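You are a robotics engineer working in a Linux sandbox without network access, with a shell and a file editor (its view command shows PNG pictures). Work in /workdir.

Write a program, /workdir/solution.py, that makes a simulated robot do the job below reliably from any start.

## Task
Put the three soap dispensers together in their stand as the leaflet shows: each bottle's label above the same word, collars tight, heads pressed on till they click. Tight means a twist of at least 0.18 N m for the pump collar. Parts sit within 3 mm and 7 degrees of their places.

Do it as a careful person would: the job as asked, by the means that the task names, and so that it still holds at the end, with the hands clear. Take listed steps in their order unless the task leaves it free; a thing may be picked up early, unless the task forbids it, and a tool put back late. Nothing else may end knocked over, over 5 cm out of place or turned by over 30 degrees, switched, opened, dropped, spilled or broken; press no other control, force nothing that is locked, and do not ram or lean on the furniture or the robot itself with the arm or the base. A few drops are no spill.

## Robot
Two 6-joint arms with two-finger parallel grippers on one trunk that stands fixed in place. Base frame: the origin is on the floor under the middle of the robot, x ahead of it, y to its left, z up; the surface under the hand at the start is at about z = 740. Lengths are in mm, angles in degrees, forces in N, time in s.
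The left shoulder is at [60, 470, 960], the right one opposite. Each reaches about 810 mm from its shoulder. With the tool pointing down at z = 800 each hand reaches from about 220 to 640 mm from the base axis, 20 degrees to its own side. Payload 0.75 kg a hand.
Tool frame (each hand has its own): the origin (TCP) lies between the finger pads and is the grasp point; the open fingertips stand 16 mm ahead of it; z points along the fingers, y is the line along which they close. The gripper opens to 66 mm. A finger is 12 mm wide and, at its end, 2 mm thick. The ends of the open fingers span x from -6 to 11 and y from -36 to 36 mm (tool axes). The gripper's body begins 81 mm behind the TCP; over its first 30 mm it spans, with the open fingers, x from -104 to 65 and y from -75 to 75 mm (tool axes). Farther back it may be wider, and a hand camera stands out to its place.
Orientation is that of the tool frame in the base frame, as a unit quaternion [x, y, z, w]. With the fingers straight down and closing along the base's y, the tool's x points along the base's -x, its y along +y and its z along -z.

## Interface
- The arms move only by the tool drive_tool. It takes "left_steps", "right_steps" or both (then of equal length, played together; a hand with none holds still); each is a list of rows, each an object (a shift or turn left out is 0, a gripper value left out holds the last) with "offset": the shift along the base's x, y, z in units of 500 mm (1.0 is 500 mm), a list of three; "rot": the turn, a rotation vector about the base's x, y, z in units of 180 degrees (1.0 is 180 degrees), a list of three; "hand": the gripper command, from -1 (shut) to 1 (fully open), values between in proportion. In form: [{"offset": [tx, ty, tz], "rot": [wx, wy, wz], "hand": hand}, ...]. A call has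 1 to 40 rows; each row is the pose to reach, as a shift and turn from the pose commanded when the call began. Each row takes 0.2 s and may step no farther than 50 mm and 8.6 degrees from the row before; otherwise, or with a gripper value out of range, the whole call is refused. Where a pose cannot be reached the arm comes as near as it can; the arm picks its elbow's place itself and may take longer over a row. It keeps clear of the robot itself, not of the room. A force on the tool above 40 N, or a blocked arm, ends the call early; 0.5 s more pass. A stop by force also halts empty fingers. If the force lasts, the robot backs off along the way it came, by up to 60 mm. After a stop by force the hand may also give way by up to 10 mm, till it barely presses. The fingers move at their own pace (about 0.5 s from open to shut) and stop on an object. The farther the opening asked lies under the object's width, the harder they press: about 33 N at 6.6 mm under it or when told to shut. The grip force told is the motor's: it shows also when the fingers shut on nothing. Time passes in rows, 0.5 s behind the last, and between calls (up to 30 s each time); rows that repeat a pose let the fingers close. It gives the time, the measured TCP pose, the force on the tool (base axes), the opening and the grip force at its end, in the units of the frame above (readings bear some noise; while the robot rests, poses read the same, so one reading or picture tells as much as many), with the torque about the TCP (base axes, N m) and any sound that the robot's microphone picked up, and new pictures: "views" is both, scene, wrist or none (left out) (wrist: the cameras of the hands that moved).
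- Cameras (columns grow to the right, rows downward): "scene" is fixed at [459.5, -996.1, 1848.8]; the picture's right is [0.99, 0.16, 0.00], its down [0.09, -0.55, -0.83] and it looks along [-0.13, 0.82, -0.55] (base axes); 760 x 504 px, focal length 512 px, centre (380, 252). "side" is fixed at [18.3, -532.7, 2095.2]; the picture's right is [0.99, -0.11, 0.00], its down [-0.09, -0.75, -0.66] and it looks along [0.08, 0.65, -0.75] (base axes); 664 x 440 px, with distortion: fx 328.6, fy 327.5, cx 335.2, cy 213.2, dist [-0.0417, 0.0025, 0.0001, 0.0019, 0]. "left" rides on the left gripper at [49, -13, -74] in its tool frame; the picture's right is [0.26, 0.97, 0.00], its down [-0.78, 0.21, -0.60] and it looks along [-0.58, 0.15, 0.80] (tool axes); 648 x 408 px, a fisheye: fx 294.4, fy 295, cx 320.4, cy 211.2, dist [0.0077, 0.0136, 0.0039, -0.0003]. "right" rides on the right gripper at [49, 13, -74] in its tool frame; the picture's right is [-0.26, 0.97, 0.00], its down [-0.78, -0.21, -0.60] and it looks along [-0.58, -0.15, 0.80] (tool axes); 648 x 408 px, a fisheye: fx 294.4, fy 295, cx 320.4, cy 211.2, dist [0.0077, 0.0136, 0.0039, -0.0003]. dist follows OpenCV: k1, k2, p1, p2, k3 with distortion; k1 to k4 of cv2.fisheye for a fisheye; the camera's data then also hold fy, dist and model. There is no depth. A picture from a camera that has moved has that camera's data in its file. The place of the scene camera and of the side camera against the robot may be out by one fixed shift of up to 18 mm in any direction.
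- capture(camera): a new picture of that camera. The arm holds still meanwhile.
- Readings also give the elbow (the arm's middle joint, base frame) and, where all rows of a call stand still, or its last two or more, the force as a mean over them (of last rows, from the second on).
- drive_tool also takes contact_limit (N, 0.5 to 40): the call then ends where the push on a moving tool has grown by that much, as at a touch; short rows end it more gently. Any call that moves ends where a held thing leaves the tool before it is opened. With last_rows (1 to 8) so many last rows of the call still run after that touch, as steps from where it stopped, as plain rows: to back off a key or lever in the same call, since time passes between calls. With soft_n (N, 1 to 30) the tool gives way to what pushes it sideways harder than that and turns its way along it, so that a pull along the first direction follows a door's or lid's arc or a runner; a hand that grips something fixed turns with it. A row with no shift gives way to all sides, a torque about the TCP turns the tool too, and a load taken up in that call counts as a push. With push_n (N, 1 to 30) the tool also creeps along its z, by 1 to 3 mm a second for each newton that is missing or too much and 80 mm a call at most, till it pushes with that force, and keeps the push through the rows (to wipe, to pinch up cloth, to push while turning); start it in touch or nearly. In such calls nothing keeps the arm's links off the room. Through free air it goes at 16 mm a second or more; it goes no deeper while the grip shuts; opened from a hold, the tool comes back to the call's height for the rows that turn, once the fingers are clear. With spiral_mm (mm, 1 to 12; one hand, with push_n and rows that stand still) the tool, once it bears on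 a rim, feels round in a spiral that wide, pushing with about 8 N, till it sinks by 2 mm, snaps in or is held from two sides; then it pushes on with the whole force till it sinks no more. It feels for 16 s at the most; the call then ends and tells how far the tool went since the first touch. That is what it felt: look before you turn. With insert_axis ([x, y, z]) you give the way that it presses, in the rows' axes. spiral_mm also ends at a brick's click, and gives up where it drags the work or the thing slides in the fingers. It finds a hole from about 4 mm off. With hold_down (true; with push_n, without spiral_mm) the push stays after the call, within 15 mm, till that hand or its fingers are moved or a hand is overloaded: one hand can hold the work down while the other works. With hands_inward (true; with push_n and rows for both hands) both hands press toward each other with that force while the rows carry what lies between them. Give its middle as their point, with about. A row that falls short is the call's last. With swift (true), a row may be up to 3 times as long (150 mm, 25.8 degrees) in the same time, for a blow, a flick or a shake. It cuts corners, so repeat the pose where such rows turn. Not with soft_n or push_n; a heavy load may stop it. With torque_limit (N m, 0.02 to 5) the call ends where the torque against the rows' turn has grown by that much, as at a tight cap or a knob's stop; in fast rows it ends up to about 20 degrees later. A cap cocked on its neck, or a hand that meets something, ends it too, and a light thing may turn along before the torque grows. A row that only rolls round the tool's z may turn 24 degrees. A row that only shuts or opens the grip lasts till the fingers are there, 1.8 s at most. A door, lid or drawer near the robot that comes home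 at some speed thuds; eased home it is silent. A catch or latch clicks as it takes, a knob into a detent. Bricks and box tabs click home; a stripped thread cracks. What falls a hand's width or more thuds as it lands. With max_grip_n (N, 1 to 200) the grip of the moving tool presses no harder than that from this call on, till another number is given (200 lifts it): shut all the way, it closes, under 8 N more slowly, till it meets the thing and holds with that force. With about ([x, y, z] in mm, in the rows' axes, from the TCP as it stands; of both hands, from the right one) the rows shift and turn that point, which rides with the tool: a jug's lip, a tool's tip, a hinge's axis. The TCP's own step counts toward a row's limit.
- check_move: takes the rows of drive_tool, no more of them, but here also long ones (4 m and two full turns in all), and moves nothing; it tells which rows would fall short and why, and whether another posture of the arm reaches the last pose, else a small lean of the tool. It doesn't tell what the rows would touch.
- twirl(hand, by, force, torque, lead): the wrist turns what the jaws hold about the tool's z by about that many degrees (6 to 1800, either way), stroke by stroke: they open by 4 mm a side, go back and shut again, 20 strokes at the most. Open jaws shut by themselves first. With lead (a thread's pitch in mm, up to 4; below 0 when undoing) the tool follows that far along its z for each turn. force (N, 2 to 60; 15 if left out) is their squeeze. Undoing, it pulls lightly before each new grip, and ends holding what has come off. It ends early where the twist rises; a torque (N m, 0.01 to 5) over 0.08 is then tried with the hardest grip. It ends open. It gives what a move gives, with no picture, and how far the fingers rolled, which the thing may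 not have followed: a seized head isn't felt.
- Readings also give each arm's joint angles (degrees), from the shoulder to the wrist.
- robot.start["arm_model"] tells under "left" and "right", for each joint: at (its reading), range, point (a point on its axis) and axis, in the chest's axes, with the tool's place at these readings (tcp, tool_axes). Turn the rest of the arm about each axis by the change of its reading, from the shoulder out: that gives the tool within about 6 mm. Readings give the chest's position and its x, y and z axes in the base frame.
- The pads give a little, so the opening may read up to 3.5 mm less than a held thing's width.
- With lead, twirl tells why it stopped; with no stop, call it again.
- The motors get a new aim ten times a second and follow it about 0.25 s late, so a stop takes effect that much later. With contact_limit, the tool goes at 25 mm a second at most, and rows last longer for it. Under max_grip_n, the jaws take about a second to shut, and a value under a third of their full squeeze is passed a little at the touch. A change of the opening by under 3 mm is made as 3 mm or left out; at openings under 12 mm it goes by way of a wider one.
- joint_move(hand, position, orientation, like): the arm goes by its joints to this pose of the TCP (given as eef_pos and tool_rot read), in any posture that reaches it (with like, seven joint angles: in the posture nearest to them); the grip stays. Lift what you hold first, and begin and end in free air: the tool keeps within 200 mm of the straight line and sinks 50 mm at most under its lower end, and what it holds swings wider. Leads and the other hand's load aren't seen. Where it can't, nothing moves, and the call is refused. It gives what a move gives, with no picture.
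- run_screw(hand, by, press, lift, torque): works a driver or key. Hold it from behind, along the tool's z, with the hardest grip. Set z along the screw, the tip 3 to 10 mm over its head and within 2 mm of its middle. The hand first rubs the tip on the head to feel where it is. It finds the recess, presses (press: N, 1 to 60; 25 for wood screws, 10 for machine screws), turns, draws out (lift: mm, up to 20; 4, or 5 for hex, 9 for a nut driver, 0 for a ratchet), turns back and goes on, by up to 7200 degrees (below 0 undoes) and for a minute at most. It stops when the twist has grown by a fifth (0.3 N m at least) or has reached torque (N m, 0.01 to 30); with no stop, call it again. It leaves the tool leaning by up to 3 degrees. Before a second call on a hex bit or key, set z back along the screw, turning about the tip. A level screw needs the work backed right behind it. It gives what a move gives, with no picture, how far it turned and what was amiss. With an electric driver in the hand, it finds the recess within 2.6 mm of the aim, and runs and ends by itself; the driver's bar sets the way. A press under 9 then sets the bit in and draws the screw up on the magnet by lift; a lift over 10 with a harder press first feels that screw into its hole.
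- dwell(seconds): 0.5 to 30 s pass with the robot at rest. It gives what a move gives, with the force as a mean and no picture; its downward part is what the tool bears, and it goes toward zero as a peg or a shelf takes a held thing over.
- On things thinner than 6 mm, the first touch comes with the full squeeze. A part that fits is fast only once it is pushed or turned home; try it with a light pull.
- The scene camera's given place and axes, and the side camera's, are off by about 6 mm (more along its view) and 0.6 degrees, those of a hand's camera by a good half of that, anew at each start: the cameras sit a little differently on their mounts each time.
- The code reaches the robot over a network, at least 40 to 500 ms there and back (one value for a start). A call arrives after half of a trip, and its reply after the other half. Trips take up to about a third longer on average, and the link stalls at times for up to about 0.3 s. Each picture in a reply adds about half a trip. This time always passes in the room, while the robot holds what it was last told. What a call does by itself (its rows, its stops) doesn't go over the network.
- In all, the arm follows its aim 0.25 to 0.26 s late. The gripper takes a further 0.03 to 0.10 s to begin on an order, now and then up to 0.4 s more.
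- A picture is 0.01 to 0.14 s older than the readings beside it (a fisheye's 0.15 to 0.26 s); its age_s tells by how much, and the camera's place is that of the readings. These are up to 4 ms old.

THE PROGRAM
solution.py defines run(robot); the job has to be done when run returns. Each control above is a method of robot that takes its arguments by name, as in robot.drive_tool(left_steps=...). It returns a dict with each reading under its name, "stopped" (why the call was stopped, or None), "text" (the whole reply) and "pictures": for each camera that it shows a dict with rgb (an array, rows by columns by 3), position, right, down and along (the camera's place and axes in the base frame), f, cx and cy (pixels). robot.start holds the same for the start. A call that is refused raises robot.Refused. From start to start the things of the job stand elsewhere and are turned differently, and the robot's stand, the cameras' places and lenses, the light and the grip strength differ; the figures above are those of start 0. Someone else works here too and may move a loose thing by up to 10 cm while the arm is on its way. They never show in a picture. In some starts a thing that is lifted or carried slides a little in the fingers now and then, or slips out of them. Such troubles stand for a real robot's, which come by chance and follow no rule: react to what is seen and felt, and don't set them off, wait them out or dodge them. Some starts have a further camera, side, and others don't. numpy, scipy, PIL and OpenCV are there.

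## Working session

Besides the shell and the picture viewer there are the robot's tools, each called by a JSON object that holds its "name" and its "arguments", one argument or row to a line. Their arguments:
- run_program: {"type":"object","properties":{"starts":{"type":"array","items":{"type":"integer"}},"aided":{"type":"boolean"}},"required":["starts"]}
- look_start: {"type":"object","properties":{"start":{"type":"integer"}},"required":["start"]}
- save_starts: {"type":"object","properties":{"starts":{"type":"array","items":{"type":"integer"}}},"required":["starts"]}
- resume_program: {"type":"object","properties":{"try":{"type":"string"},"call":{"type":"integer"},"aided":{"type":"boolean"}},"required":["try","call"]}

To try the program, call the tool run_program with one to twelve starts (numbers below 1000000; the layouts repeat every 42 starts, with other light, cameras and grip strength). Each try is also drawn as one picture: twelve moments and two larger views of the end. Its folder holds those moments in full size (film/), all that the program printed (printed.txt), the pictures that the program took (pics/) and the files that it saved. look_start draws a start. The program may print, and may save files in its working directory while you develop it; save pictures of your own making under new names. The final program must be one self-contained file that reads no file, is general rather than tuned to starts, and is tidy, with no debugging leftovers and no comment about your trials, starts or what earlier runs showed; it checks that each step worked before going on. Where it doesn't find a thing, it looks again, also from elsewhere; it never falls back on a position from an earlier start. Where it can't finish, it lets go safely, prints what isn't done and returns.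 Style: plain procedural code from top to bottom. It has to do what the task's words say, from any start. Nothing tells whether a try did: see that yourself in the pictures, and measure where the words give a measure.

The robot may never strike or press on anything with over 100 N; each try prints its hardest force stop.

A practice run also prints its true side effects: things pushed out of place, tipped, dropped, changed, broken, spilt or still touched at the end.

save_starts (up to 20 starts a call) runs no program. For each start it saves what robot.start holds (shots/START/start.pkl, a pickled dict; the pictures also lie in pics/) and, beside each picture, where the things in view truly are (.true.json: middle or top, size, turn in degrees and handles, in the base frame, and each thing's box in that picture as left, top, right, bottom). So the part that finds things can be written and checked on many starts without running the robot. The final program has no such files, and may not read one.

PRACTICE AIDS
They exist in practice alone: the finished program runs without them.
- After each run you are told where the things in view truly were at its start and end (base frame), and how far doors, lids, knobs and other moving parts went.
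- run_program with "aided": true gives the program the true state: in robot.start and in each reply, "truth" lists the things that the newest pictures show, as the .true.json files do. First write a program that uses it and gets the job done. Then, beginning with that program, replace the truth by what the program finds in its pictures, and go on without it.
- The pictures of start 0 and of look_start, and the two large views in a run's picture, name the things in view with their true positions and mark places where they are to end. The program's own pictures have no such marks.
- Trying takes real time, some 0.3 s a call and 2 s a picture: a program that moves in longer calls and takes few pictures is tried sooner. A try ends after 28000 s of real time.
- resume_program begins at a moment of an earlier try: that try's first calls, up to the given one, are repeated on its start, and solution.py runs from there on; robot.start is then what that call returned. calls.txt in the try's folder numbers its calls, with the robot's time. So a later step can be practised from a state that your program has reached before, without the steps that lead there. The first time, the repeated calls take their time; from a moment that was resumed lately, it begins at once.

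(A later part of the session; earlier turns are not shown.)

```bash
cd /workdir; cat src/a_kin.py src/b_motion.py
```

```text
import numpy as np
import cv2
from scipy import ndimage
from scipy.spatial.transform import Rotation

cv2.setNumThreads(1)

# ---------------------------------------------------------------- arm geometry

HANDS = ('left', 'right')
SIDE = {'left': -1, 'right': 1}
OTHER = {'left': 'right', 'right': 'left'}
UP = np.array([0., 0., 1.])
DOWN = np.diag([-1., 1., -1.])
JOINT_LOW = np.array([-120, -95, 24, -165, 14, -168.])
JOINT_HIGH = np.array([120, 67, 165, 165, 121, 168.])
WRIST_TO_TCP = 199.75
S = {}


class Trouble(Exception):
    pass


def unit(v):
    v = np.asarray(v, float)
    return v / (np.linalg.norm(v, axis=-1, keepdims=True) + 1e-12)


def norm(v):
    return np.linalg.norm(v, axis=-1)


def wrap(angle):
    return (angle + 180) % 360 - 180


def rot_z(angle):
    c, s = np.cos(np.radians(angle)), np.sin(np.radians(angle))
    return np.array([[c, -s, 0], [s, c, 0], [0, 0, 1]])


def rot_y(angle):
    c, s = np.cos(np.radians(angle)), np.sin(np.radians(angle))
    return np.array([[c, 0, s], [0, 1, 0], [-s, 0, c]])


def rot(vector):
    return cv2.Rodrigues(np.radians(np.asarray(vector, float)))[0]


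def rotvec(R):
    return Rotation.from_matrix(R).as_rotvec(degrees=True)


def heading(v):
    return np.degrees(np.arctan2(v[1], v[0]))


def tool_frame(yaw, tilt=0.):
    """Fingers down; the camera looks toward yaw and the fingers lean that way by tilt."""
    return rot_z(yaw) @ rot_y(-tilt) @ DOWN


def shoulder(hand):
    return np.array([60., -470. * SIDE[hand], 960.])


def links(hand, q):
    """Elbow, wrist, TCP and the frames that carry the six joint axes."""
    s = SIDE[hand]
    R1 = rot_z(s * q[0])
    elbow = shoulder(hand) + R1 @ rot_y(q[1]) @ [60., 0., 300.]
    R3 = R1 @ rot_y(q[1] + q[2])
    wrist = elbow + 300 * R3[:, 2]
    R4 = R3 @ rot_z(s * q[3])
    R6 = R4 @ rot_y(q[4]) @ rot_z(s * q[5])
    axes = np.array([s * UP, R1[:, 1], R1[:, 1], s * R3[:, 2], R4[:, 1], s * R6[:, 2]])
    return elbow, wrist, wrist + WRIST_TO_TCP * R6[:, 2], R6, axes


def forward(hand, q):
    return links(hand, q)[2:4]


def jacobian(hand, q, point):
    """Shift of a point on the tool (mm) and turn of the tool (degrees) per degree of each joint."""
    elbow, wrist, _, _, axes = links(hand, q)
    pivots = np.array([shoulder(hand), shoulder(hand), elbow, wrist, wrist, wrist])
    return np.vstack([np.cross(axes, point - pivots).T * np.pi / 180, axes.T])


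def inverse(hand, p, R):
    s = SIDE[hand]
    w = p - WRIST_TO_TCP * R[:, 2] - shoulder(hand)
    upper, crank = np.hypot(60, 300), np.degrees(np.arctan2(60, 300))
    c = (w @ w - upper ** 2 - 300 ** 2) / (600 * upper)
    if abs(c) > 1:
        return None
    bend = np.arccos(c)
    lean = np.degrees(np.arctan2(np.hypot(w[0], w[1]), w[2]) - np.arctan2(300 * np.sin(bend), upper + 300 * c))
    M = (rot_z(heading(w)) @ rot_y(lean + np.degrees(bend))).T @ R
    return np.array([s * heading(w), lean - crank, np.degrees(bend) + crank, s * heading(M[:, 2]),
                     np.degrees(np.arccos(np.clip(M[2, 2], -1, 1))), s * heading([-M[2, 0], M[2, 1]])])



# ---------------------------------------------------------------- moving the arms

SLACK = np.array([.1, .8, .42, .1, .12, .1])
GIVE = np.array([.18, .18, .16, .55, .55, .55])
TIP = np.array([3., 0., 16.])


def take(reply):
    """Keep a reply's readings and hand pictures."""
    S['reply'] = reply
    for hand in HANDS:
        R = Rotation.from_quat(reply[hand + '_tool_rot']).as_matrix()
        q = inverse(hand, np.array(reply[hand + '_eef_pos']), R)
        if q is not None:
            S['q'][hand] = q
        if hand in reply.get('pictures', {}):
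            keep_view(hand, reply['pictures'][hand])
    return reply


def pose(hand):
    return forward(hand, S['q'][hand] + S['offset'][hand])


def place_of(hand, point=TIP):
    p, R = pose(hand)
    return p + R @ point


def opening(hand):
    return S['reply'][hand + '_opening']


def joints_for(hand, p, R, point=TIP, margin=0.):
    """Joint readings that bring a point of the tool to p, or None where the arm can't."""
    q = inverse(hand, p - R @ point, R)
    if q is None:
        return None
    q = q - S['offset'][hand]
    return q if np.all((q > JOINT_LOW + margin) & (q < JOINT_HIGH - margin)) else None


def play(aims, gaps, **options):
    """Send commanded postures as rows, with an opening for each row (None holds it)."""
    for hand, postures in aims.items():
        p0, R0 = forward(hand, S['q'][hand] + S['slack'][hand])
        options[hand + '_steps'] = rows = []
        for q, gap in zip(postures, gaps):
            p, R = forward(hand, q)
            rows.append({'offset': ((p - p0) / 500).tolist(), 'rot': (rotvec(R @ R0.T) / 180).tolist()})
            if gap is not None:
                rows[-1]['hand'] = float(np.clip(gap / 33 - 1, -1, 1))
    reply = take(S['robot'].drive_tool(**options))
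    for hand, postures in aims.items():
        S['slack'][hand] = np.zeros(6) if reply['stopped'] else postures[-1] - S['q'][hand]
    return reply


def drive(paths, gap=None, bearing=False, **options):
    """Play joint paths, leading each joint by its dead band. Bearing: the tool may end against something."""
    count = max(len(path) for path in paths.values())
    aims, ways = {}, {}
    for hand, path in paths.items():
        last, slack = S['q'][hand], S['slack'][hand]
        way, run, aims[hand] = np.zeros(6), np.zeros(6), []
        for q in list(path) + [path[-1]] * (count - len(path)):
            step = q - last
            moved = abs(step) > 1e-3
            run = np.where(step * way < 0, 0, run) + abs(step)
            way = np.where(moved, np.sign(step), way)
            most = np.minimum(12 * abs(step), 1.2)
            slack = np.where(moved, slack + np.clip(SLACK * way - slack, -most, most), slack)
            aims[hand].append(q + slack)
            last = q
        ways[hand] = way * (run > 1.5)
    reply = play(aims, [gap] * count, **options)
    for hand, way in ways.items():
        if not bearing and not reply['stopped']:
            low, high = SLACK * np.where(way > 0, .3, -1.2), SLACK * np.where(way < 0, -.3, 1.2)
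            S['slack'][hand] = np.clip(S['slack'][hand], low, high)
    return reply


def paced(hand, joints_at, speed):
    """Rows along a way (share 0 to 1) that start and end gently and keep within a row's limits."""
    for count in range(1, 39):
        share = np.arange(count + 1) / count
        share = share - .75 * np.sin(2 * np.pi * share) / (2 * np.pi)
        path = [joints_at(s) for s in share]
        if any(q is None for q in path):
            return None
        frames = [forward(hand, q) for q in path]
        if all(norm(a[0] - b[0]) < speed and norm(rotvec(a[1] @ b[1].T)) < 7 for a, b in zip(frames, frames[1:])):
            return path[1:]
    return []


def swing_path(hand, goal, speed):
    """By the joints, but with the fingertips never under the lower end."""
    start = S['q'][hand]
    heights = [forward(hand, q)[0][2] for q in (start, goal)]

    def joints_at(share):
        q = start + share * (goal - start)
        p, R = forward(hand, q)
        level = inverse(hand, p + UP * max(0, np.interp(share, [0, 1], heights) - p[2]), R)
        return q if level is None else level
    return paced(hand, joints_at, speed)


def swing(goals, speed=38, **options):
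    paths = {hand: swing_path(hand, q, speed) for hand, q in goals.items()}
    if not all(paths.values()):
        swing({hand: (S['q'][hand] + q) / 2 for hand, q in goals.items()}, speed)
        return swing(goals, speed, **options)
    return drive({hand: path + path[-1:] for hand, path in paths.items()}, **options)


def line_path(hand, p, R, point, speed):
    p0, R0 = place_of(hand, point), pose(hand)[1]
    turn = rotvec(R @ R0.T)
    return paced(hand, lambda s: joints_for(hand, p0 + s * (p - p0), rot(s * turn) @ R0, point, -6), speed)


def slide(hand, p, R, point=TIP, speed=25, **options):
    """A point of the tool goes straight to p."""
    path = line_path(hand, p, R, point, speed)
    if not path:
        raise Trouble('the %s arm has no straight way there' % hand)
    return drive({hand: path + path[-1:]}, **options)


def settle(hand, p, R, point=TIP, across=.7, along=1.5, tries=5):
    """Small corrections. The shoulder sticks and jumps, so the other joints make them where they can."""
    for _ in range(tries):
        here, now = place_of(hand, point), pose(hand)[1]
        miss, turn = p - here, rotvec(R @ now.T)
        if norm(miss[:2]) < across and abs(miss[2]) < along and norm(turn) < 1.8:
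            return True
        weight = np.array([2 / across, 2 / across, 2 / along, 1, 1, 1])
        J = jacobian(hand, S['q'][hand] + S['offset'][hand], here) * weight[:, None]
        wanted, best = np.r_[miss, turn] * weight, None
        for held, cost in (([], 4.), ([1], 1.), ([1, 2], 0.)):
            free = J.copy()
            free[:, held] = 0
            step = np.linalg.solve(free.T @ free + .05 * np.eye(6), free.T @ wanted)
            cost += norm(free @ step - wanted) ** 2
            if best is None or cost < best[0]:
                best = cost, step
        drive({hand: [S['q'][hand] + np.clip(best[1], -1.5, 1.5)] * 2})
    return norm((p - place_of(hand, point))[:2]) < across


def hold_still(hand, gap=None, **options):
    """Take all strain out of the arm; then open or shut the fingers."""
    slack = S['slack'][hand]
    eased = np.linspace(slack, np.clip(slack, -SLACK, SLACK), 2 + int(abs(slack).max() / 2))[1:]
    strained = abs(slack - eased[-1]).max() > .3
    postures = list(S['q'][hand] + eased) + [S['q'][hand] + eased[-1]] * (1 + strained)
    return play({hand: postures}, [None] * (len(postures) - 1) + [gap], **options)


def bear_down(hand, force, point, depth=0., **options):
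    """Press a point of the tool straight down: each joint is led by as much as it gives under that force."""
    here, R = place_of(hand, point), pose(hand)[1]
    q = joints_for(hand, here - depth * UP, R, point, -20)
    torque = -force * np.degrees(jacobian(hand, q + S['offset'][hand], here)[2]) / 1000
    goal = q + GIVE * torque + SLACK * np.clip(torque, -1, 1)
    postures = np.linspace(S['q'][hand] + S['slack'][hand], goal, 2 + int(force / 6))[1:]
    return play({hand: [*postures, goal]}, [None] * (len(postures) + 1), **options)


def roll(hand, angle, step=22, **options):
    """Turn the last joint alone, clockwise as the tool looks."""
    start, count = S['q'][hand] + S['slack'][hand], int(abs(angle) / step) + 1
    postures = np.linspace(start, start + [0, 0, 0, 0, 0, SIDE[hand] * angle], count + 1)[1:]
    return play({hand: postures}, [None] * count, **options)
```

```bash
cd /workdir; cat src/c_camera.py src/d_shapes.py
```

```text
# ---------------------------------------------------------------- hand cameras and their calibration

# Corners of a finger (x, depth behind the pad, z in tool axes): at the tip, halfway up, at the knuckle, at the rail.
FINGER = np.array([[[-.83, -.12, 16], [8.45, 1.78, 16], [8.5, 0, 16], [-1, 2, 16]],
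                   [[-17.57, 4.59, -30], [17.73, 21.69, -30], [20, 0, -30], [-12, 20, -30]],
                   [[-22, 5, -51], [32.5, 22, -51], [32, 3, -51], [-15, 22, -51]],
                   [[-12, 5, -62], [37, 22, -62], [36, 4, -62], [-12, 24, -62]],
                   [[-10, 5, -81], [28, 40, -81], [28, 5, -81], [-10, 40, -81]]])


def to_pixels(view, rays):
    """Fisheye projection of points in the camera's axes."""
    radius = np.hypot(rays[..., 0], rays[..., 1]) + 1e-9
    angle = np.arctan2(radius, rays[..., 2])
    k, a2 = view['dist'], angle * angle
    scale = angle * (1 + a2 * (k[0] + a2 * (k[1] + a2 * (k[2] + a2 * k[3])))) / radius
    return rays[..., :2] * scale[..., None] * view['focal'] + view['centre']


def to_rays(view, pixels):
    xy = (pixels - view['centre']) / view['focal']
    bent = norm(xy) + 1e-9
    angle, k = bent, view['dist']
    for _ in range(6):
        a2 = angle * angle
        angle = bent / (1 + a2 * (k[0] + a2 * (k[1] + a2 * (k[2] + a2 * k[3]))))
    return np.concatenate([xy * (np.sin(angle) / bent)[..., None], np.cos(angle)[..., None]], -1)


def project(view, points):
    return to_pixels(view, (points - view['eye']) @ view['axes'])


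def aim_view(view):
    """Where the camera truly stood, by the present calibration."""
    hand = view['hand']
    p, R = view['tool'] = forward(hand, view['q'] + S['offset'][hand])
    place, axes = S['mount'][hand]
    view['eye'] = p + R @ (place + S['shift'][hand])
    view['axes'] = R @ rot(S['lean'][hand]) @ axes
    view.pop('clear', None)


def keep_view(hand, picture):
    axes = Rotation.from_matrix(np.array([picture['right'], picture['down'], picture['along']]).T).as_matrix()
    p, R = forward(hand, S['q'][hand])
    if hand not in S['mount']:
        S['mount'][hand] = R.T @ (picture['position'] - p), R.T @ axes
    q = inverse(hand, p, axes @ S['mount'][hand][1].T)
    view = {'hand': hand, 'rgb': np.ascontiguousarray(picture['rgb'], np.uint8), 'gap': opening(hand),
            'q': S['q'][hand] if q is None else q, 'dist': picture['dist'],
            'focal': np.array([picture['f'], picture['fy']]), 'centre': np.array([picture['cx'], picture['cy']])}
    aim_view(view)
    S['view'][hand] = view


def on_tool(view, points):
    return points @ view['tool'][1].T + view['tool'][0]


def clear_mask(view, margin):
    """1 where neither a finger nor the lens's rim is in the way."""
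    hidden = np.zeros(view['rgb'].shape[:2], np.uint8)
    for side in (1, -1):
        corners = (FINGER + [0, view['gap'] / 2, 0]) * [1, side, 1]
        for low, high in zip(corners, corners[1:]):
            rings = np.linspace(low, high, 4)
            for pair in zip(rings, rings[1:]):
                pixels = project(view, on_tool(view, np.vstack(pair))).round().astype(np.int32)
                cv2.fillConvexPoly(hidden, cv2.convexHull(pixels), 1)
    rows, columns = np.indices(hidden.shape)
    hidden[np.hypot(columns - view['centre'][0], rows - view['centre'][1]) > 318] = 1
    return 1 - cv2.dilate(hidden, np.ones((2 * margin + 1, 2 * margin + 1), np.uint8))


def sample(image, pixels):
    """The picture between its pixels, at a table of places."""
    pixels = pixels.astype(np.float32)
    return cv2.remap(image, pixels[..., 0], pixels[..., 1], cv2.INTER_LINEAR, borderMode=cv2.BORDER_REPLICATE)


def finger_misses(view, grey, span):
    """How far the fingers' outlines lie from where they are expected, and how the mount changes that."""
    lines = np.linspace(FINGER[0, :2], FINGER[1, :2], 15)[1:13].transpose(1, 0, 2) + [0, view['gap'] / 2, 0]
    points = on_tool(view, np.array([lines, lines * [1, -1, 1]]))
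    pixels = project(view, points)
    normal = unit(np.gradient(pixels, axis=2))[..., ::-1] * [1, -1]
    normal *= np.sign(((pixels - pixels[:, ::-1]) * normal).sum((2, 3), keepdims=True))
    points, pixels, normal = points.reshape(-1, 3), pixels.reshape(-1, 2), normal.reshape(-1, 2)
    steps = np.arange(-span, span + .1, .25)
    slope = ndimage.gaussian_filter1d(sample(grey, pixels[:, None] + steps[:, None] * normal[:, None]), 4, order=1)
    changes = [-np.broadcast_to(axis, points.shape) for axis in view['tool'][1].T]
    changes += [np.radians(np.cross(points - view['eye'], axis)) for axis in view['tool'][1].T]
    effect = np.array([((project(view, points + .1 * change) - pixels) * normal).sum(1) * 10 for change in changes])
    seen = slope.max(1) > 1.5
    return -steps[slope.argmax(1)][seen], effect.T[seen]


def matched_rays(views):
    """Rays to features that two pictures share."""
    sift = cv2.SIFT_create(nfeatures=1200, contrastThreshold=.015, enable_precise_upscale=True)
    rays, marks, found = [], [], []
    for view in views:
        keys, mark = sift.detectAndCompute(cv2.cvtColor(view['rgb'], cv2.COLOR_RGB2GRAY), 255 * clear_mask(view, 7))
        rays.append(to_rays(view, np.array([key.pt for key in keys]).reshape(-1, 2)))
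        marks.append(np.sqrt(mark / mark.sum(1, keepdims=True)) if len(keys) > 10 else None)
    for i in range(len(views)):
        for j in range(i):
            if marks[i] is None or marks[j] is None:
                continue
            likeness = marks[i] @ marks[j].T
            own, best = np.arange(len(likeness)), likeness.argmax(1)
            first, mutual = likeness[own, best], likeness.argmax(0)[best] == own
            likeness[own, best] = 0
            good = mutual & (1 - first < .55 * (1 - likeness.max(1)))
            if good.sum() >= 10:
                found.append((np.full(good.sum(), i), np.full(good.sum(), j), rays[i][good], rays[j][best[good]]))
    return [np.concatenate(column) for column in zip(*found)]


def calibrate(views, matches):
    """Joint offsets and camera mounts that make the shared rays meet."""
    first, second, rays_a, rays_b = matches
    prior = np.tile([1., .6, .6, 3.5, 2.5, 2.5, 3.5, 3.5, 3.5, .4, .4, .4], 2) ** -2.
    own = {hand: [view for view in views if view['hand'] == hand] for hand in HANDS}
    greys = {hand: np.mean([view['rgb'].mean(2, np.float32) for view in own[hand]], 0) for hand in HANDS}
    x = np.zeros(24)
    for width in (30, 20, 15, 10, 6, 4, 3, 2, 1.5, 1.2, 1, 1, .8, .7, .7, .7, None):
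        for k, hand in enumerate(HANDS):
            S['offset'][hand], S['shift'][hand], S['lean'][hand] = np.split(x[12 * k:12 * k + 12], [6, 9])
        effect = np.zeros((len(views), 6, 24))
        for view, J in zip(views, effect):
            aim_view(view)
            hand, k = view['hand'], 12 * HANDS.index(view['hand'])
            J[:, k:k + 6] = jacobian(hand, view['q'] + S['offset'][hand], view['eye'])
            J[:3, k + 6:k + 9] = J[3:, k + 9:k + 12] = view['tool'][1]
        eyes, axes = np.array([v['eye'] for v in views]), np.array([v['axes'] for v in views])
        a, b = np.einsum('nij,nj->ni', axes[first], rays_a), np.einsum('nij,nj->ni', axes[second], rays_b)
        base, normal = eyes[second] - eyes[first], np.cross(a, b)
        scale = 294 / np.sqrt(norm(np.cross(base, a)) ** 2 + norm(np.cross(base, b)) ** 2 + 400)
        miss = (normal * base).sum(1) * scale
        if width is None:
            return np.mean(abs(miss) < 1)
        turn_a, turn_b = np.radians(np.cross(a, np.cross(b, base))), np.radians(np.cross(b, np.cross(base, a)))
        G = (np.einsum('nk,nkm->nm', np.hstack([-normal, turn_a]), effect[first]) +
             np.einsum('nk,nkm->nm', np.hstack([normal, turn_b]), effect[second])) * scale[:, None]
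        weight = .25 / (1 + (miss / width) ** 2) ** 2
        H, g = G.T @ (G * weight[:, None]) + np.diag(prior), G.T @ (weight * miss) + prior * x
        for k, hand in enumerate(HANDS if width < 2.5 else ()):
            miss, G = finger_misses(own[hand][0], greys[hand], 5 * width ** 2 + 2)
            weight, mount = 6 / (1 + (miss / width ** 3) ** 2), slice(12 * k + 6, 12 * k + 12)
            H[mount, mount] += G.T @ (G * weight[:, None])
            g[mount] += G.T @ (weight * miss)
        x = x - np.linalg.solve(H, g)


# ---------------------------------------------------------------- shapes, and fitting their outlines to pictures

# A shape has rounds (radius, from z, to z) and bores about its z axis, blocks and pockets (middle, half sizes,
# corner radius). Its x axis is the way of the spout, the label or the stand's words.
PITCH = 90
SHAPES = {
    'seal': {'rounds': [(7.7, 0, 6.4), (12.1, 6.4, 9)], 'bores': [(6.3, 0, 9)]},
    'collar': {'rounds': [(17.1, 0, 18)], 'bores': [(6.5, 14.4, 18), (13.3, 0, 14.4)]},
    'spring': {'rounds': [(8.4, 0, 15.5)], 'bores': [(6.9, 0, 15.5)]},
    'head': {'rounds': [(11, 0, 13), (13, 13, 19.2), (11.1, 19.2, 21)], 'bores': [(4.5, 0, 10)],
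             'blocks': [((24, 0, 16.1), (12.4, 3.9, 3.1), 1)]},
    'pump': {'rounds': [(2.4, -73.5, -25), (5.5, -25, 0), (11.8, 0, 1.8), (5.9, 1.8, 21), (3.8, 21, 30.5)]},
    'bottle': {'rounds': [(12.3, 88, 107)], 'bores': [(8.8, 60, 107)],
               'blocks': [((0, 0, 44.8), (24.9, 24.9, 44.8), 4)]},
    'stand': {'blocks': [((0, 0, 17), (39.7, 134.8, 17), 1)],
              'pockets': [((0, k * PITCH, 23), (26.5, 26.5, 11), 0) for k in (-1, 0, 1)]},
    'rack': {'blocks': [((0, 0, 3), (45, 95, 3), 1), ((0, 0, 43), (18, 85, 43), 1)]},
}


def skin_points(shape):
    """Points on the outer edges of a shape."""
    ring = np.array([rot_z(angle)[:, 0] for angle in range(0, 360, 30)])
    points = [r * ring + z * UP for r, low, high in shape.get('rounds', ()) for z in (low, high)]
    points += [box_points(*np.transpose([np.subtract(middle, half), np.add(middle, half)]), step=45)
               for middle, half, _ in shape.get('blocks', ())]
    return np.vstack(points)


def box_points(*ranges, step=20):
    grid = np.meshgrid(*[np.linspace(low, high, int((high - low) / step) + 2) for low, high in ranges])
    return np.stack(grid, -1).reshape(-1, 3)


def new_thing(kind, p, R, **more):
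    skin = skin_points(SHAPES[kind])
    middle = np.array([0, 0, (skin[:, 2].min() + skin[:, 2].max()) / 2])
    return dict(kind=kind, shape=SHAPES[kind], p=np.array(p, float), R=R, skin=skin, middle=middle,
                radius=norm(skin - middle).max(), spacing={'stand': 5, 'bottle': 2.5}.get(kind, 1.5),
                pivot=10 * UP if kind == 'pump' else middle, **more)


def box_distance(excess):
    return norm(np.maximum(excess, 0)) + np.minimum(excess.max(-1), 0)


def distance(shape, points):
    """Signed distance of points, given in the shape's own axes."""
    radius, z = norm(points[..., :2]), points[..., 2]

    def to_round(r, low, high, extra=0):
        return box_distance(np.stack([radius - r, abs(z - (low + high) / 2) - (high - low) / 2 - extra], -1))
    solid = np.min([to_round(*part) for part in shape.get('rounds', ())] +
                   [box_distance(abs(points - middle) - half + corner) - corner
                    for middle, half, corner in shape.get('blocks', ())], 0)
    for bore in shape.get('bores', ()):
        solid = np.maximum(solid, -to_round(*bore, .6))
    for middle, half, _ in shape.get('pockets', ()):
        solid = np.maximum(solid, -box_distance(abs(points - middle) - half - [0, 0, .6]))
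    return solid


def in_thing(thing, points):
    return (points - thing['p']) @ thing['R']


def on_thing(thing, points):
    return np.asarray(points, float) @ thing['R'].T + thing['p']


def outline(shape, eye, spacing):
    """Points and tangents of the edges that face an eye, all in the shape's own axes."""
    points, tangents = [], []

    def add_line(a, b):
        count = int(norm(b - a) / spacing + .6)
        points.append(a + np.outer((np.arange(count) + .5) / max(count, 1), b - a))
        tangents.append(np.tile(unit(b - a), (count, 1)))
    rounds, bores = shape.get('rounds', []), shape.get('bores', [])
    for r, low, high in rounds + bores:
        angle = np.linspace(0, 2 * np.pi, int(2 * np.pi * r / spacing) + 4, endpoint=False)
        ring = np.stack([np.cos(angle), np.sin(angle), 0 * angle], 1)
        for z, out in ((low, -1), (high, 1)):
            rim = r * ring + z * UP
            if (r, low, high) in rounds:
                edge = distance(shape, rim + .8 * (ring + out * UP)) > .9
            else:
                edge = (distance(shape, rim + .5 * (ring + out * UP)) > -.2) & (abs(distance(shape, rim)) < .2)
            points.append(rim[edge])
            tangents.append(np.cross(UP, ring)[edge])
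        if (r, low, high) in rounds and norm(eye[:2]) > r:
            for side in (1, -1):
                foot = rot_z(heading(eye) + side * np.degrees(np.arccos(r / norm(eye[:2]))))[:, 0] * r
                add_line(foot + low * UP, foot + high * UP)
    for middle, half, corner in shape.get('blocks', []) + shape.get('pockets', []):
        for along, u, v in (np.roll(np.eye(3), k, 0) for k in range(3)):
            for a, b in ((u, v), (u, -v), (-u, v), (-u, -v)):
                core = middle + (a + b) * (np.array(half) - corner)
                facing = [(eye - core) @ face > corner for face in (a, b)]
                normal = unit(a + b)
                if facing[0] != facing[1]:
                    normal = unit(np.cross(along, eye - core))
                    normal *= np.sign(normal @ (a + b))
                if corner < 2 and (corner or (a + b)[2] > 0) or facing[0] != facing[1] and corner:
                    reach = along * (np.array(half) - corner)
                    add_line(core + corner * normal - reach, core + corner * normal + reach)
    points, tangents = np.vstack(points), np.vstack(tangents)
    toward = unit(eye - points)[:, None] * np.r_[0, .7:20:1.3, np.geomspace(21, 120, 14)][:, None]
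    seen = distance(shape, points[:, None] + toward).min(1) > -.25
    return points[seen], tangents[seen]


def seen_outline(thing, view, covers=()):
    """A thing's edges in a picture: points, pixels and the edges' directions there (as doubled angles)."""
    eye = in_thing(thing, view['eye'])
    points, tangents = outline(thing['shape'], eye, thing['spacing'] * max(1, norm(eye) / 200))
    points, tangents = on_thing(thing, points), tangents @ thing['R'].T
    pixels = project(view, points)
    way = unit(project(view, points + .1 * tangents) - pixels)
    seen = is_clear(view, pixels)
    for cover in covers:
        sight = np.linspace(points + 2 * unit(view['eye'] - points), view['eye'], 50)
        seen &= distance(cover['shape'], in_thing(cover, sight)).min(0) > 1.5
    doubled = np.stack([way[:, 1] ** 2 - way[:, 0] ** 2, -2 * way[:, 0] * way[:, 1]], 1)
    return points[seen], pixels[seen], doubled[seen]


def is_clear(view, pixels):
    if 'clear' not in view:
        view['clear'] = clear_mask(view, 3)
        view['clear'][[0, 1, 2, -3, -2, -1]] = view['clear'][:, [0, -1]] = 0
    height, width = view['clear'].shape
    return view['clear'][np.clip(pixels[..., 1], 0, height - 1).astype(int),
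                         np.clip(pixels[..., 0], 0, width - 1).astype(int)] > 0


def edge_strength(view, pixels, doubled, blur):
    """0 to 1: how plainly the picture has an edge of the right direction at each pixel."""
    size, flat = view['rgb'].shape[1::-1], pixels.reshape(-1, 2)
    low = np.clip(flat.min(0) - 3 * blur - 3, 0, np.subtract(size, 8)).astype(int)
    high = np.clip(flat.max(0) + 3 * blur + 4, low + 8, size).astype(int)
    patch = cv2.GaussianBlur(view['rgb'][low[1]:high[1], low[0]:high[0]].astype(np.float32), (0, 0), blur)
    gx, gy = cv2.Sobel(patch, -1, 1, 0, scale=1 / 8), cv2.Sobel(patch, -1, 0, 1, scale=1 / 8)
    gain = (blur ** 2 + .6) / (cv2.blur(patch.mean(2), (15, 15)) + 30) ** 2
    field = np.dstack([(gx * gx - gy * gy).sum(2) * gain, 2 * (gx * gy).sum(2) * gain]).astype(np.float32)
    strength = np.sqrt(np.maximum((sample(field, pixels - low) * doubled).sum(-1), 0))
    return strength / (strength + .08)


def fit(thing, views, spread, covers=(), rounds=7, axes=np.eye(3)):
    """Shift and turn a thing till its outline lies on the pictures' edges.

    The spread (mm and degrees, along and about the axes) is how far it may be off. Returns a copy with the mean strength of those edges as its score."""
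    thing, spread = dict(thing), np.array(spread, float)
    random, cover, moved = np.random.default_rng(0), np.diag(spread ** 2), np.zeros(6)
    for step in range(rounds + 1):
        if step in (0, 2, 4):
            edges = [(view, *seen_outline(thing, view, covers)) for view in views]
            edges = [(view, in_thing(thing, points), doubled) for view, points, _, doubled in edges if len(points) > 5]
        if not edges:
            return dict(thing, score=0., count=0)
        tries = random.multivariate_normal(np.zeros(6), cover, 1 if step == rounds else 240 if step else 700)
        tries[0] = 0
        total, count = 0, 0
        pivot = on_thing(thing, thing['pivot'])
        for view, local, doubled in edges:
            points = on_thing(thing, local)
            pixels = project(view, points)
            changes = [np.broadcast_to(axis, points.shape) for axis in axes.T]
            changes += [np.radians(np.cross(axis, points - pivot)) for axis in axes.T]
            effect = np.array([project(view, points + change) - pixels for change in changes])
            shifts = (tries @ effect.reshape(6, -1)).reshape(len(tries), -1, 2)
            blur = np.clip(.3 * shifts.std(0).mean(), .7, 3.5)
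            total = total + edge_strength(view, pixels + shifts, doubled, blur).sum(1)
            count += len(points)
        if step == rounds:
            return dict(thing, score=float(total[0] / count), count=count)
        merit = total / count - .004 * (((moved + tries) / (spread + 1e-6)) ** 2).sum(1)
        best = tries[np.argsort(-merit)[:14]]
        change = best[:4].mean(0) if step else best[0]
        cover = .8 * (best - change).T @ (best - change) / len(best) + .1 * cover
        moved += change
        turn = rot(axes @ change[3:])
        thing['R'], thing['p'] = turn @ thing['R'], pivot + axes @ change[:3] + turn @ (thing['p'] - pivot)
```

```bash
cd /workdir; cat src/e_room.py src/f_plan.py tools/devlog.py tools/h.py tools/mock0.py tools/load.py tools/build.sh
```

```text
# ---------------------------------------------------------------- keeping clear of the room

FINGER_POINTS = np.vstack([np.linspace(low, high, count, endpoint=False).reshape(-1, 3)
                           for low, high, count in zip(FINGER, FINGER[1:], (7, 2, 1, 2))])
PALM_POINTS = np.vstack([box_points((-28, 32), (-75, 75), (-111, -81), step=31),
                         box_points((-104, -50), (-25, 25), (-125, -81), step=45),
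                         box_points((32, 65), (-30, 30), (-100, -70), step=35)])
ARM_RADIUS = 42
BOARD_THICKNESS = 12
WRIST_REACH = 598


def middle_of(thing):
    return on_thing(thing, thing['middle'])


def is_among(thing, things):
    return any(thing is other for other in things)


def standing_things(skip=()):
    return [thing for thing in S['things'] if not is_among(thing, [*skip, *S['held'].values()])]


def inside_board(points):
    """How far points lie inside the board's edges, seen from above."""
    board = S['board']
    return (board['half'] - abs(in_thing(board, points)[..., :2])).min(-1)


def ground_under(points, margin=0):
    return S['board']['p'][2] - BOARD_THICKNESS * (inside_board(points) < -margin)


def from_leaflets(points):
    return (points - S['leaflets'][0]) @ S['leaflets'][1]


def from_things(points, things, radius=0.):
    """The least distance between some balls and the things or the leaflets, up to 30 mm."""
    radius = np.broadcast_to(radius, len(points))
    least = min(30, (from_leaflets(points) - radius).min())
    for thing in things:
        near = norm(points - middle_of(thing)) - radius < thing['radius'] + least
        if near.any():
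            least = min(least, (distance(thing['shape'], in_thing(thing, points[near])) - radius[near]).min())
    return least


def hand_points(gap):
    finger = FINGER_POINTS + [0, gap / 2, 0]
    return np.vstack([finger, finger * [1, -1, 1], PALM_POINTS])


def clearance(hand, q, gap, things):
    """How far the arm stays above the ground, and from all else."""
    elbow, wrist, p, R, _ = links(hand, q + S['offset'][hand])
    points = hand_points(gap) @ R.T + p
    balls = np.vstack([np.linspace(p - 135 * R[:, 2], wrist, 3), np.linspace(wrist, elbow, 6)[1:]])
    radius = np.r_[np.zeros(len(points)), np.full(len(balls), ARM_RADIUS)]
    points = np.vstack([points, balls])
    return (points[:, 2] - radius - ground_under(points, 6)).min(), from_things(points, things, radius)


def lifted(hand, q, level):
    """The same way of the tool with all that it carries above a level, drawn in from the leaflets and full stretch."""
    p, R = forward(hand, q + S['offset'][hand])
    points, load = hand_points(opening(hand)), S['held'][hand]
    if load is not None:
        points = np.vstack([points, on_thing(load['hold'], load['skin'])])
    points = points @ R.T + p
    rise = max(0, level - points[:, 2].min())
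    p = p + rise * UP
    away = S['leaflets'][1] * [1, 1, 0]
    p = p + away / norm(away) ** 2 * np.clip(25 - from_leaflets(points + rise * UP).min(), 0, rise / 2)
    wrist = p - WRIST_TO_TCP * R[:, 2] - shoulder(hand)
    reach = max(WRIST_REACH, norm(wrist - rise * UP))
    p = p - unit(wrist * [1, 1, 0]) * max(0, norm(wrist[:2]) - np.sqrt(reach ** 2 - wrist[2] ** 2))
    higher = inverse(hand, p, R)
    return q if higher is None or rise == 0 else np.clip(higher - S['offset'][hand], JOINT_LOW, JOINT_HIGH)


def safe_level():
    return max(on_thing(thing, thing['skin'])[:, 2].max() for thing in standing_things()) + 22


def follow(hand, corners, speed=36, **options):
    """Along a row of close postures, at an even pace with a gentle start and end."""
    corners = np.array([S['q'][hand], *corners])
    frames = [forward(hand, q) for q in corners]
    steps = [max(norm(a[0] - b[0]) / speed, norm(rotvec(a[1] @ b[1].T)) / 6.5, abs(turn).max() / 11, 1e-6)
             for a, b, turn in zip(frames, frames[1:], np.diff(corners, axis=0))]
    along = np.r_[0, np.cumsum(steps)]
    for count in range(1, 400):
        pace = np.minimum(1, np.minimum(.4 * np.arange(1, count + 1), .3 * np.arange(count, 0, -1)))
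        if pace.sum() >= along[-1]:
            break
    marks = np.cumsum(pace) / pace.sum() * along[-1]
    path = list(np.transpose([np.interp(marks, along, column) for column in corners.T])) + [corners[-1]]
    while len(path) > 40:
        if drive({hand: path[:30]})['stopped']:
            return S['reply']
        path = path[30:]
    return drive({hand: path}, **options)


def rising(hand, q, level):
    low = forward(hand, q)[0][2] - 110
    return [lifted(hand, q, height) for height in np.linspace(min(low, level), level, 16)]


def rise(hand, **options):
    return follow(hand, rising(hand, S['q'][hand], safe_level()), **options)


def travel(hand, goal, **options):
    """Up over everything, across, and down to a posture."""
    start, level = S['q'][hand], safe_level()
    across = [lifted(hand, q, level) for q in np.linspace(start, goal, 24)]
    return follow(hand, rising(hand, start, level) + across + rising(hand, goal, level)[::-1] + [goal], **options)


def park(hand):
    goal = joints_for(hand, np.array([270, -470. * SIDE[hand], 990]), tool_frame(-10 * SIDE[hand]))
    if abs(goal - S['q'][hand]).max() > 5:
        travel(hand, goal)


# ---------------------------------------------------------------- choosing how to hold a thing

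# Width between the pads, height of the pads' contact on the thing, the fingertips' lead over that contact, squeeze.
GRIPS = {'bottle': (49.8, 76, 9, 200), 'seal': (24.2, 7.7, 3.2, 14), 'pump': (11.8, 12, 6, 200),
         'collar': (34.2, 11.5, 6.5, 200), 'spring': (16.8, 10.5, 5, 12), 'head': (26, 16, 6, 200)}
SPINS = range(-180, 180, 15)
TILTS = (0, 12, -12, 24, -24, 35, -35, 45, -45, 55)


def contact_on_tool(thing):
    return np.array([2.5, 0, 16 - GRIPS[thing['kind']][2]])


def contact_on_thing(thing):
    return GRIPS[thing['kind']][1] * UP


def wide_gap(thing):
    return min(66, GRIPS[thing['kind']][0] + 14)


def tilt_of(R):
    return np.degrees(np.arccos(np.clip(R[2, 2], -1, 1)))


def grips_for(thing):
    """Tool axes, in the thing's axes, that close on its sides."""
    yaws = {'bottle': (0, 90, 180, -90), 'head': (0, 180, 20, -20, 160, -160, 40, -40, 140, -140)}
    tilts = TILTS + ((-55, 68, -68, 80, -80, 90, -90) if tilt_of(thing['R']) > 10 else ())
    return [tool_frame(yaw, tilt) for tilt in tilts for yaw in yaws.get(thing['kind'], SPINS)]


def pose_cost(hand, p, R, point, gap, things, lift):
    """How awkward it is to come down to a pose of the tool from this far above it; infinite where that can't be."""
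    postures = [joints_for(hand, p + height * UP, R, point, 2) for height in (0, lift)]
    if any(q is None for q in postures):
        return np.inf
    above, beside = clearance(hand, postures[0], gap, things)
    if above < 1.5 or beside < 2:
        return np.inf
    beside = min(beside, clearance(hand, np.mean(postures, 0), gap, things)[1])
    tight = np.minimum(postures - JOINT_LOW, JOINT_HIGH - postures).min(0)
    return np.inf if beside < 2 else (3 * max(0, 12 - beside) + np.maximum(0, 14 - tight).sum() +
                                      max(0, 60 - postures[0][2]) + abs(postures[0][[3, 5]]).sum() / 40)


def plan_transfer(thing, goals, hands=HANDS, around=(), lift=45):
    """The cheapest hand, grip and goal for moving a thing to one of some poses. Around: what it is to sit in."""
    point, gap = contact_on_tool(thing), wide_gap(thing)
    others = standing_things([thing])
    drawn_out = 85 if thing['kind'] == 'pump' and tilt_of(thing['R']) < 10 else 45
    beside = [other for other in others if not is_among(other, around)]
    options = []
    for hand in hands:
        for grip in grips_for(thing):
            for p, R in goals:
                options.append((.5 * tilt_of(-thing['R'] @ grip) + tilt_of(-R @ grip), hand, grip, p, R))
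    known, best = {}, {'cost': np.inf}

    def cost_at(hand, p, R, grip, things, lift):
        key = hand, lift, np.round(p).tobytes(), (np.round(R @ grip, 2) + 0.).tobytes()
        if key not in known:
            known[key] = pose_cost(hand, p + R @ contact_on_thing(thing), R @ grip, point, gap, things, lift)
        return known[key]
    for cost, hand, grip, p, R in sorted(options, key=lambda option: option[0]):
        if cost > best['cost']:
            break
        if thing['kind'] == 'pump' and grip[2, 0] < -.45:
            cost += 40
        cost += cost_at(hand, thing['p'], thing['R'], grip, others, drawn_out)
        if cost < best['cost']:
            cost += cost_at(hand, p, R, grip, beside, lift)
        if cost < best['cost']:
            best = {'cost': cost, 'hand': hand, 'grip': grip, 'p': p, 'R': R}
    return best
import pickle as _pk, time as _tm
np.set_printoptions(precision=2,suppress=True,linewidth=200)
class Logged:
    def __init__(s,robot):
        s.r=robot; s.Refused=robot.Refused; s.start=robot.start; s.f=open('log.pkl','wb'); s.n=0; s.truth=robot.start.get('truth'); s.put('start',{},robot.start); s.last=robot.start
    def put(s,name,kw,o):
        d={k:v for k,v in o.items() if k not in('pictures',)}
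        d['pictures']={c:{k:v for k,v in p.items() if k!='rgb'} for c,p in o.get('pictures',{}).items()}
        _pk.dump((s.n,name,kw,d,_tm.time(),_tm.process_time()),s.f); s.f.flush()
    def note(s,tag,data):
        _pk.dump((s.n,'note',tag,data,_tm.time(),_tm.process_time()),s.f); s.f.flush()
    def __getattr__(s,name):
        def f(**kw):
            o=getattr(s.r,name)(**kw); s.n+=1; s.put(name,kw,o)
            if 'truth' in o: s.truth=o['truth']
            s.last=o
            return o
        return f
import sys,pickle,json,time,os,glob
os.environ['OPENBLAS_NUM_THREADS']='1'
for _f in sorted(glob.glob('/workdir/src/*.py')): exec(compile(open(_f).read(),_f,'exec'))
exec(open('/workdir/tools/load.py').read())
np.set_printoptions(precision=2,suppress=True,linewidth=200)
def reset():
    S.clear(); S.update({k:{} for k in ('q','mount','view')})
    for k,n in (('offset',6),('slack',6),('shift',3),('lean',3)): S[k]={h:np.zeros(n) for h in HANDS}
def replay(d,upto=10**9,frm=0):
    reset(); V=[]; L=load(d)
    for l in L:
        if l[1]=='note' or l[0]>upto: continue
        o=l[3]
        if 'left_eef_pos' not in o: continue
        for c,p in o['pictures'].items():
            if c in HANDS: p['rgb']=rgb(p)
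        take(o)
        for h in HANDS:
            if h in o['pictures']: v=S['view'][h]; v['n']=l[0]; v['file']=o['pictures'][h]['file']; V.append(v)
    return L,V
def truths(L):
    T={}
    for l in L:
        if l[1]!='note':
            for t in l[3].get('truth') or []: T.setdefault((t['name'],tuple(t['centre'])),t)
    return list(T.values())
def show(ims,cols,name='a',sc=1.,r=True):
    ims=[cv2.resize(np.ascontiguousarray(i[::-1,::-1] if r else i),None,fx=sc,fy=sc,interpolation=cv2.INTER_CUBIC) if sc!=1 else (i[::-1,::-1] if r else i) for i in ims]
    ims=[np.dstack([i]*3) if i.ndim==2 else i for i in ims]
    h=max(i.shape[0] for i in ims);w=max(i.shape[1] for i in ims);M=np.zeros((h*-(-len(ims)//cols),w*cols,3),np.uint8)
    for k,i in enumerate(ims): M[k//cols*h:k//cols*h+i.shape[0],k%cols*w:k%cols*w+i.shape[1]]=np.clip(i,0,255)
    Image.fromarray(M).save(f'/workdir/view/{name}.png')
def calibrated(d,upto=10**9,nsurvey=10):
    L,V=replay(d,upto); f=d+'/cal.pkl'
    if os.path.exists(f): S.update(pickle.load(open(f,'rb')))
    else:
        Vs=[v for v in V if v['n']<=nsurvey]; calibrate(Vs,matched_rays(Vs)); pickle.dump({k:S[k] for k in ('offset','shift','lean')},open(f,'wb'))
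    for v in V: aim_view(v)
    return L,V
def rectify(v,c,half,px,up=UP):
    """virtual pinhole looking at c, with world-up up; half-width in mm at c"""
    w=unit(c-v['eye']); r=unit(np.cross(w,up)) if abs(w@up)<.97 else unit(np.cross(w,v['axes'][:,1])); dn=np.cross(w,r); s=np.linspace(-half,half,px)
    return cv2.remap(v['rgb'],*project(v,c+s[None,:,None]*r+s[:,None,None]*dn).astype(np.float32).transpose(2,0,1),cv2.INTER_CUBIC)
KIND={'seal':'seal','collar':'collar','spring':'spring','head':'head','soap':'pump','bottle':'bottle','stand':'stand'}
def from_truth(t):
    k=[v for n,v in KIND.items() if n in t['name']][0]; p=np.array(t['centre'],float); p[2]=t['foot_top_z'][0] if k!='pump' else t['foot_top_z'][1]-29
    yaw=(t['yaw'] or 0)+(-90 if k in('stand','bottle','head') else 0)
    return new_thing(k,p,rot_z(yaw))
def overlay(v,things,c,half,px,covers=()):
    im=rectify(v,c,half,px); w=unit(c-v['eye']); r=unit(np.cross(w,UP)) if abs(w@UP)<.97 else unit(np.cross(w,v['axes'][:,1])); dn=np.cross(w,r)
    for t in things:
        P=seen_outline(t,v,covers)[0]-v['eye']; P=P/(P@w)[:,None]*norm(c-v['eye']); uv=(np.stack([P@r,P@dn],1)/half+1)/2*(px-1)
        for u in uv.round().astype(int):
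            if 0<=u[0]<px and 0<=u[1]<px: im[u[1],u[0]]=(0,255,255)
    return im
def logged(d):
    L,V=replay(d); S.update([l[3] for l in L if l[1]=='note' and l[2]=='cal'][0])
    for v in V: aim_view(v)
    return L,V
def view_at(V,n,h=None): return [v for v in V if v['n']<=n and (h is None or v['hand']==h)][-1]
import sys,os,pickle,copy
os.environ['OPENBLAS_NUM_THREADS']='1'
exec(open('/workdir/solution.py').read()); exec(open('/workdir/tools/load.py').read())
os.makedirs('/tmp/mock',exist_ok=True); d=os.path.abspath(sys.argv[1]); os.chdir('/tmp/mock'); open('dev.txt','w')
L=load(d); T={}
for l in L[:11]:
    for t in l[3].get('truth') or []: T[t['name'],tuple(t['centre'])]=t
class M:
    class Refused(Exception): pass
    def __init__(s):
        s.start=L[0][3]; s.o=dict(s.start); s.t=0; s.rel={}
        for h in HANDS:
            s.start['pictures'][h]['rgb']=np.zeros((408,648,3),np.uint8)
        s.c={h:(np.array(s.o[h+'_eef_pos']),Rotation.from_quat(s.o[h+'_tool_rot']).as_matrix()) for h in HANDS}; s.c0=dict(s.c)
    def drive_tool(s,views=None,**kw):
        o=dict(s.o,pictures={},stopped=None,text='',truth=list(T.values()))
        for h in HANDS:
            rows=kw.get(h+'_steps')
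            if not rows: continue
            assert 1<=len(rows)<=40,len(rows); p0,R0=s.c[h]; n=len(rows)
            for r in rows:
                p,R=p0+500*np.array(r['offset']),rot(180*np.array(r['rot']))@R0; a=rotvec(R@s.c[h][1].T)
                assert norm(p-s.c[h][0])<50 and (norm(a)<8.6 or norm(a)<24 and norm(np.cross(a,R[:,2]))<.5),(norm(p-s.c[h][0]),a)
                s.c[h]=p,R
                if 'hand' in r: o[h+'_opening']=33*(r['hand']+1) or 50
            o[h+'_eef_pos']=list(p); o[h+'_tool_rot']=list(Rotation.from_matrix(R).as_quat())
            if views:
                pic=dict(s.start['pictures'][h]); D=R@s.c0[h][1].T
                for k in('right','down','along'): pic[k]=D@pic[k]
                pic['position']=p+D@(np.array(pic['position'])-s.c0[h][0]); o['pictures'][h]=pic
        s.t+=.2*n+.8; o['clock']=s.t; s.o=o; return o
def fit(t,*a,**k): return dict(t,score=.6,count=100)
def calibrate(*a): pass
def matched_rays(*a): pass
run(M())
import pickle,glob,json,numpy as np
from PIL import Image
def load(d):
    L=[];f=open(d+'/log.pkl','rb')
    while True:
        try: L.append(pickle.load(f))
        except (EOFError,pickle.UnpicklingError): break
    files={c:sorted(glob.glob(f'{d}/pics/*_{c}.png'),key=lambda s:int(s.split('/')[-1].split('_')[0])) for c in ('left','right','scene','side')}
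    for l in L:
        if l[1]!='note':
            for c,p in l[3]['pictures'].items():
                if files[c]: p['file']=files[c].pop(0)
    return L
def rgb(p): return np.array(Image.open(p['file']).convert('RGB'))
#!/bin/bash
# usage: build.sh expfile
cd /workdir; cat src/*.py tools/devlog.py exp/common.py "$@" > solution.py; python -m py_compile solution.py && wc -l solution.py
```

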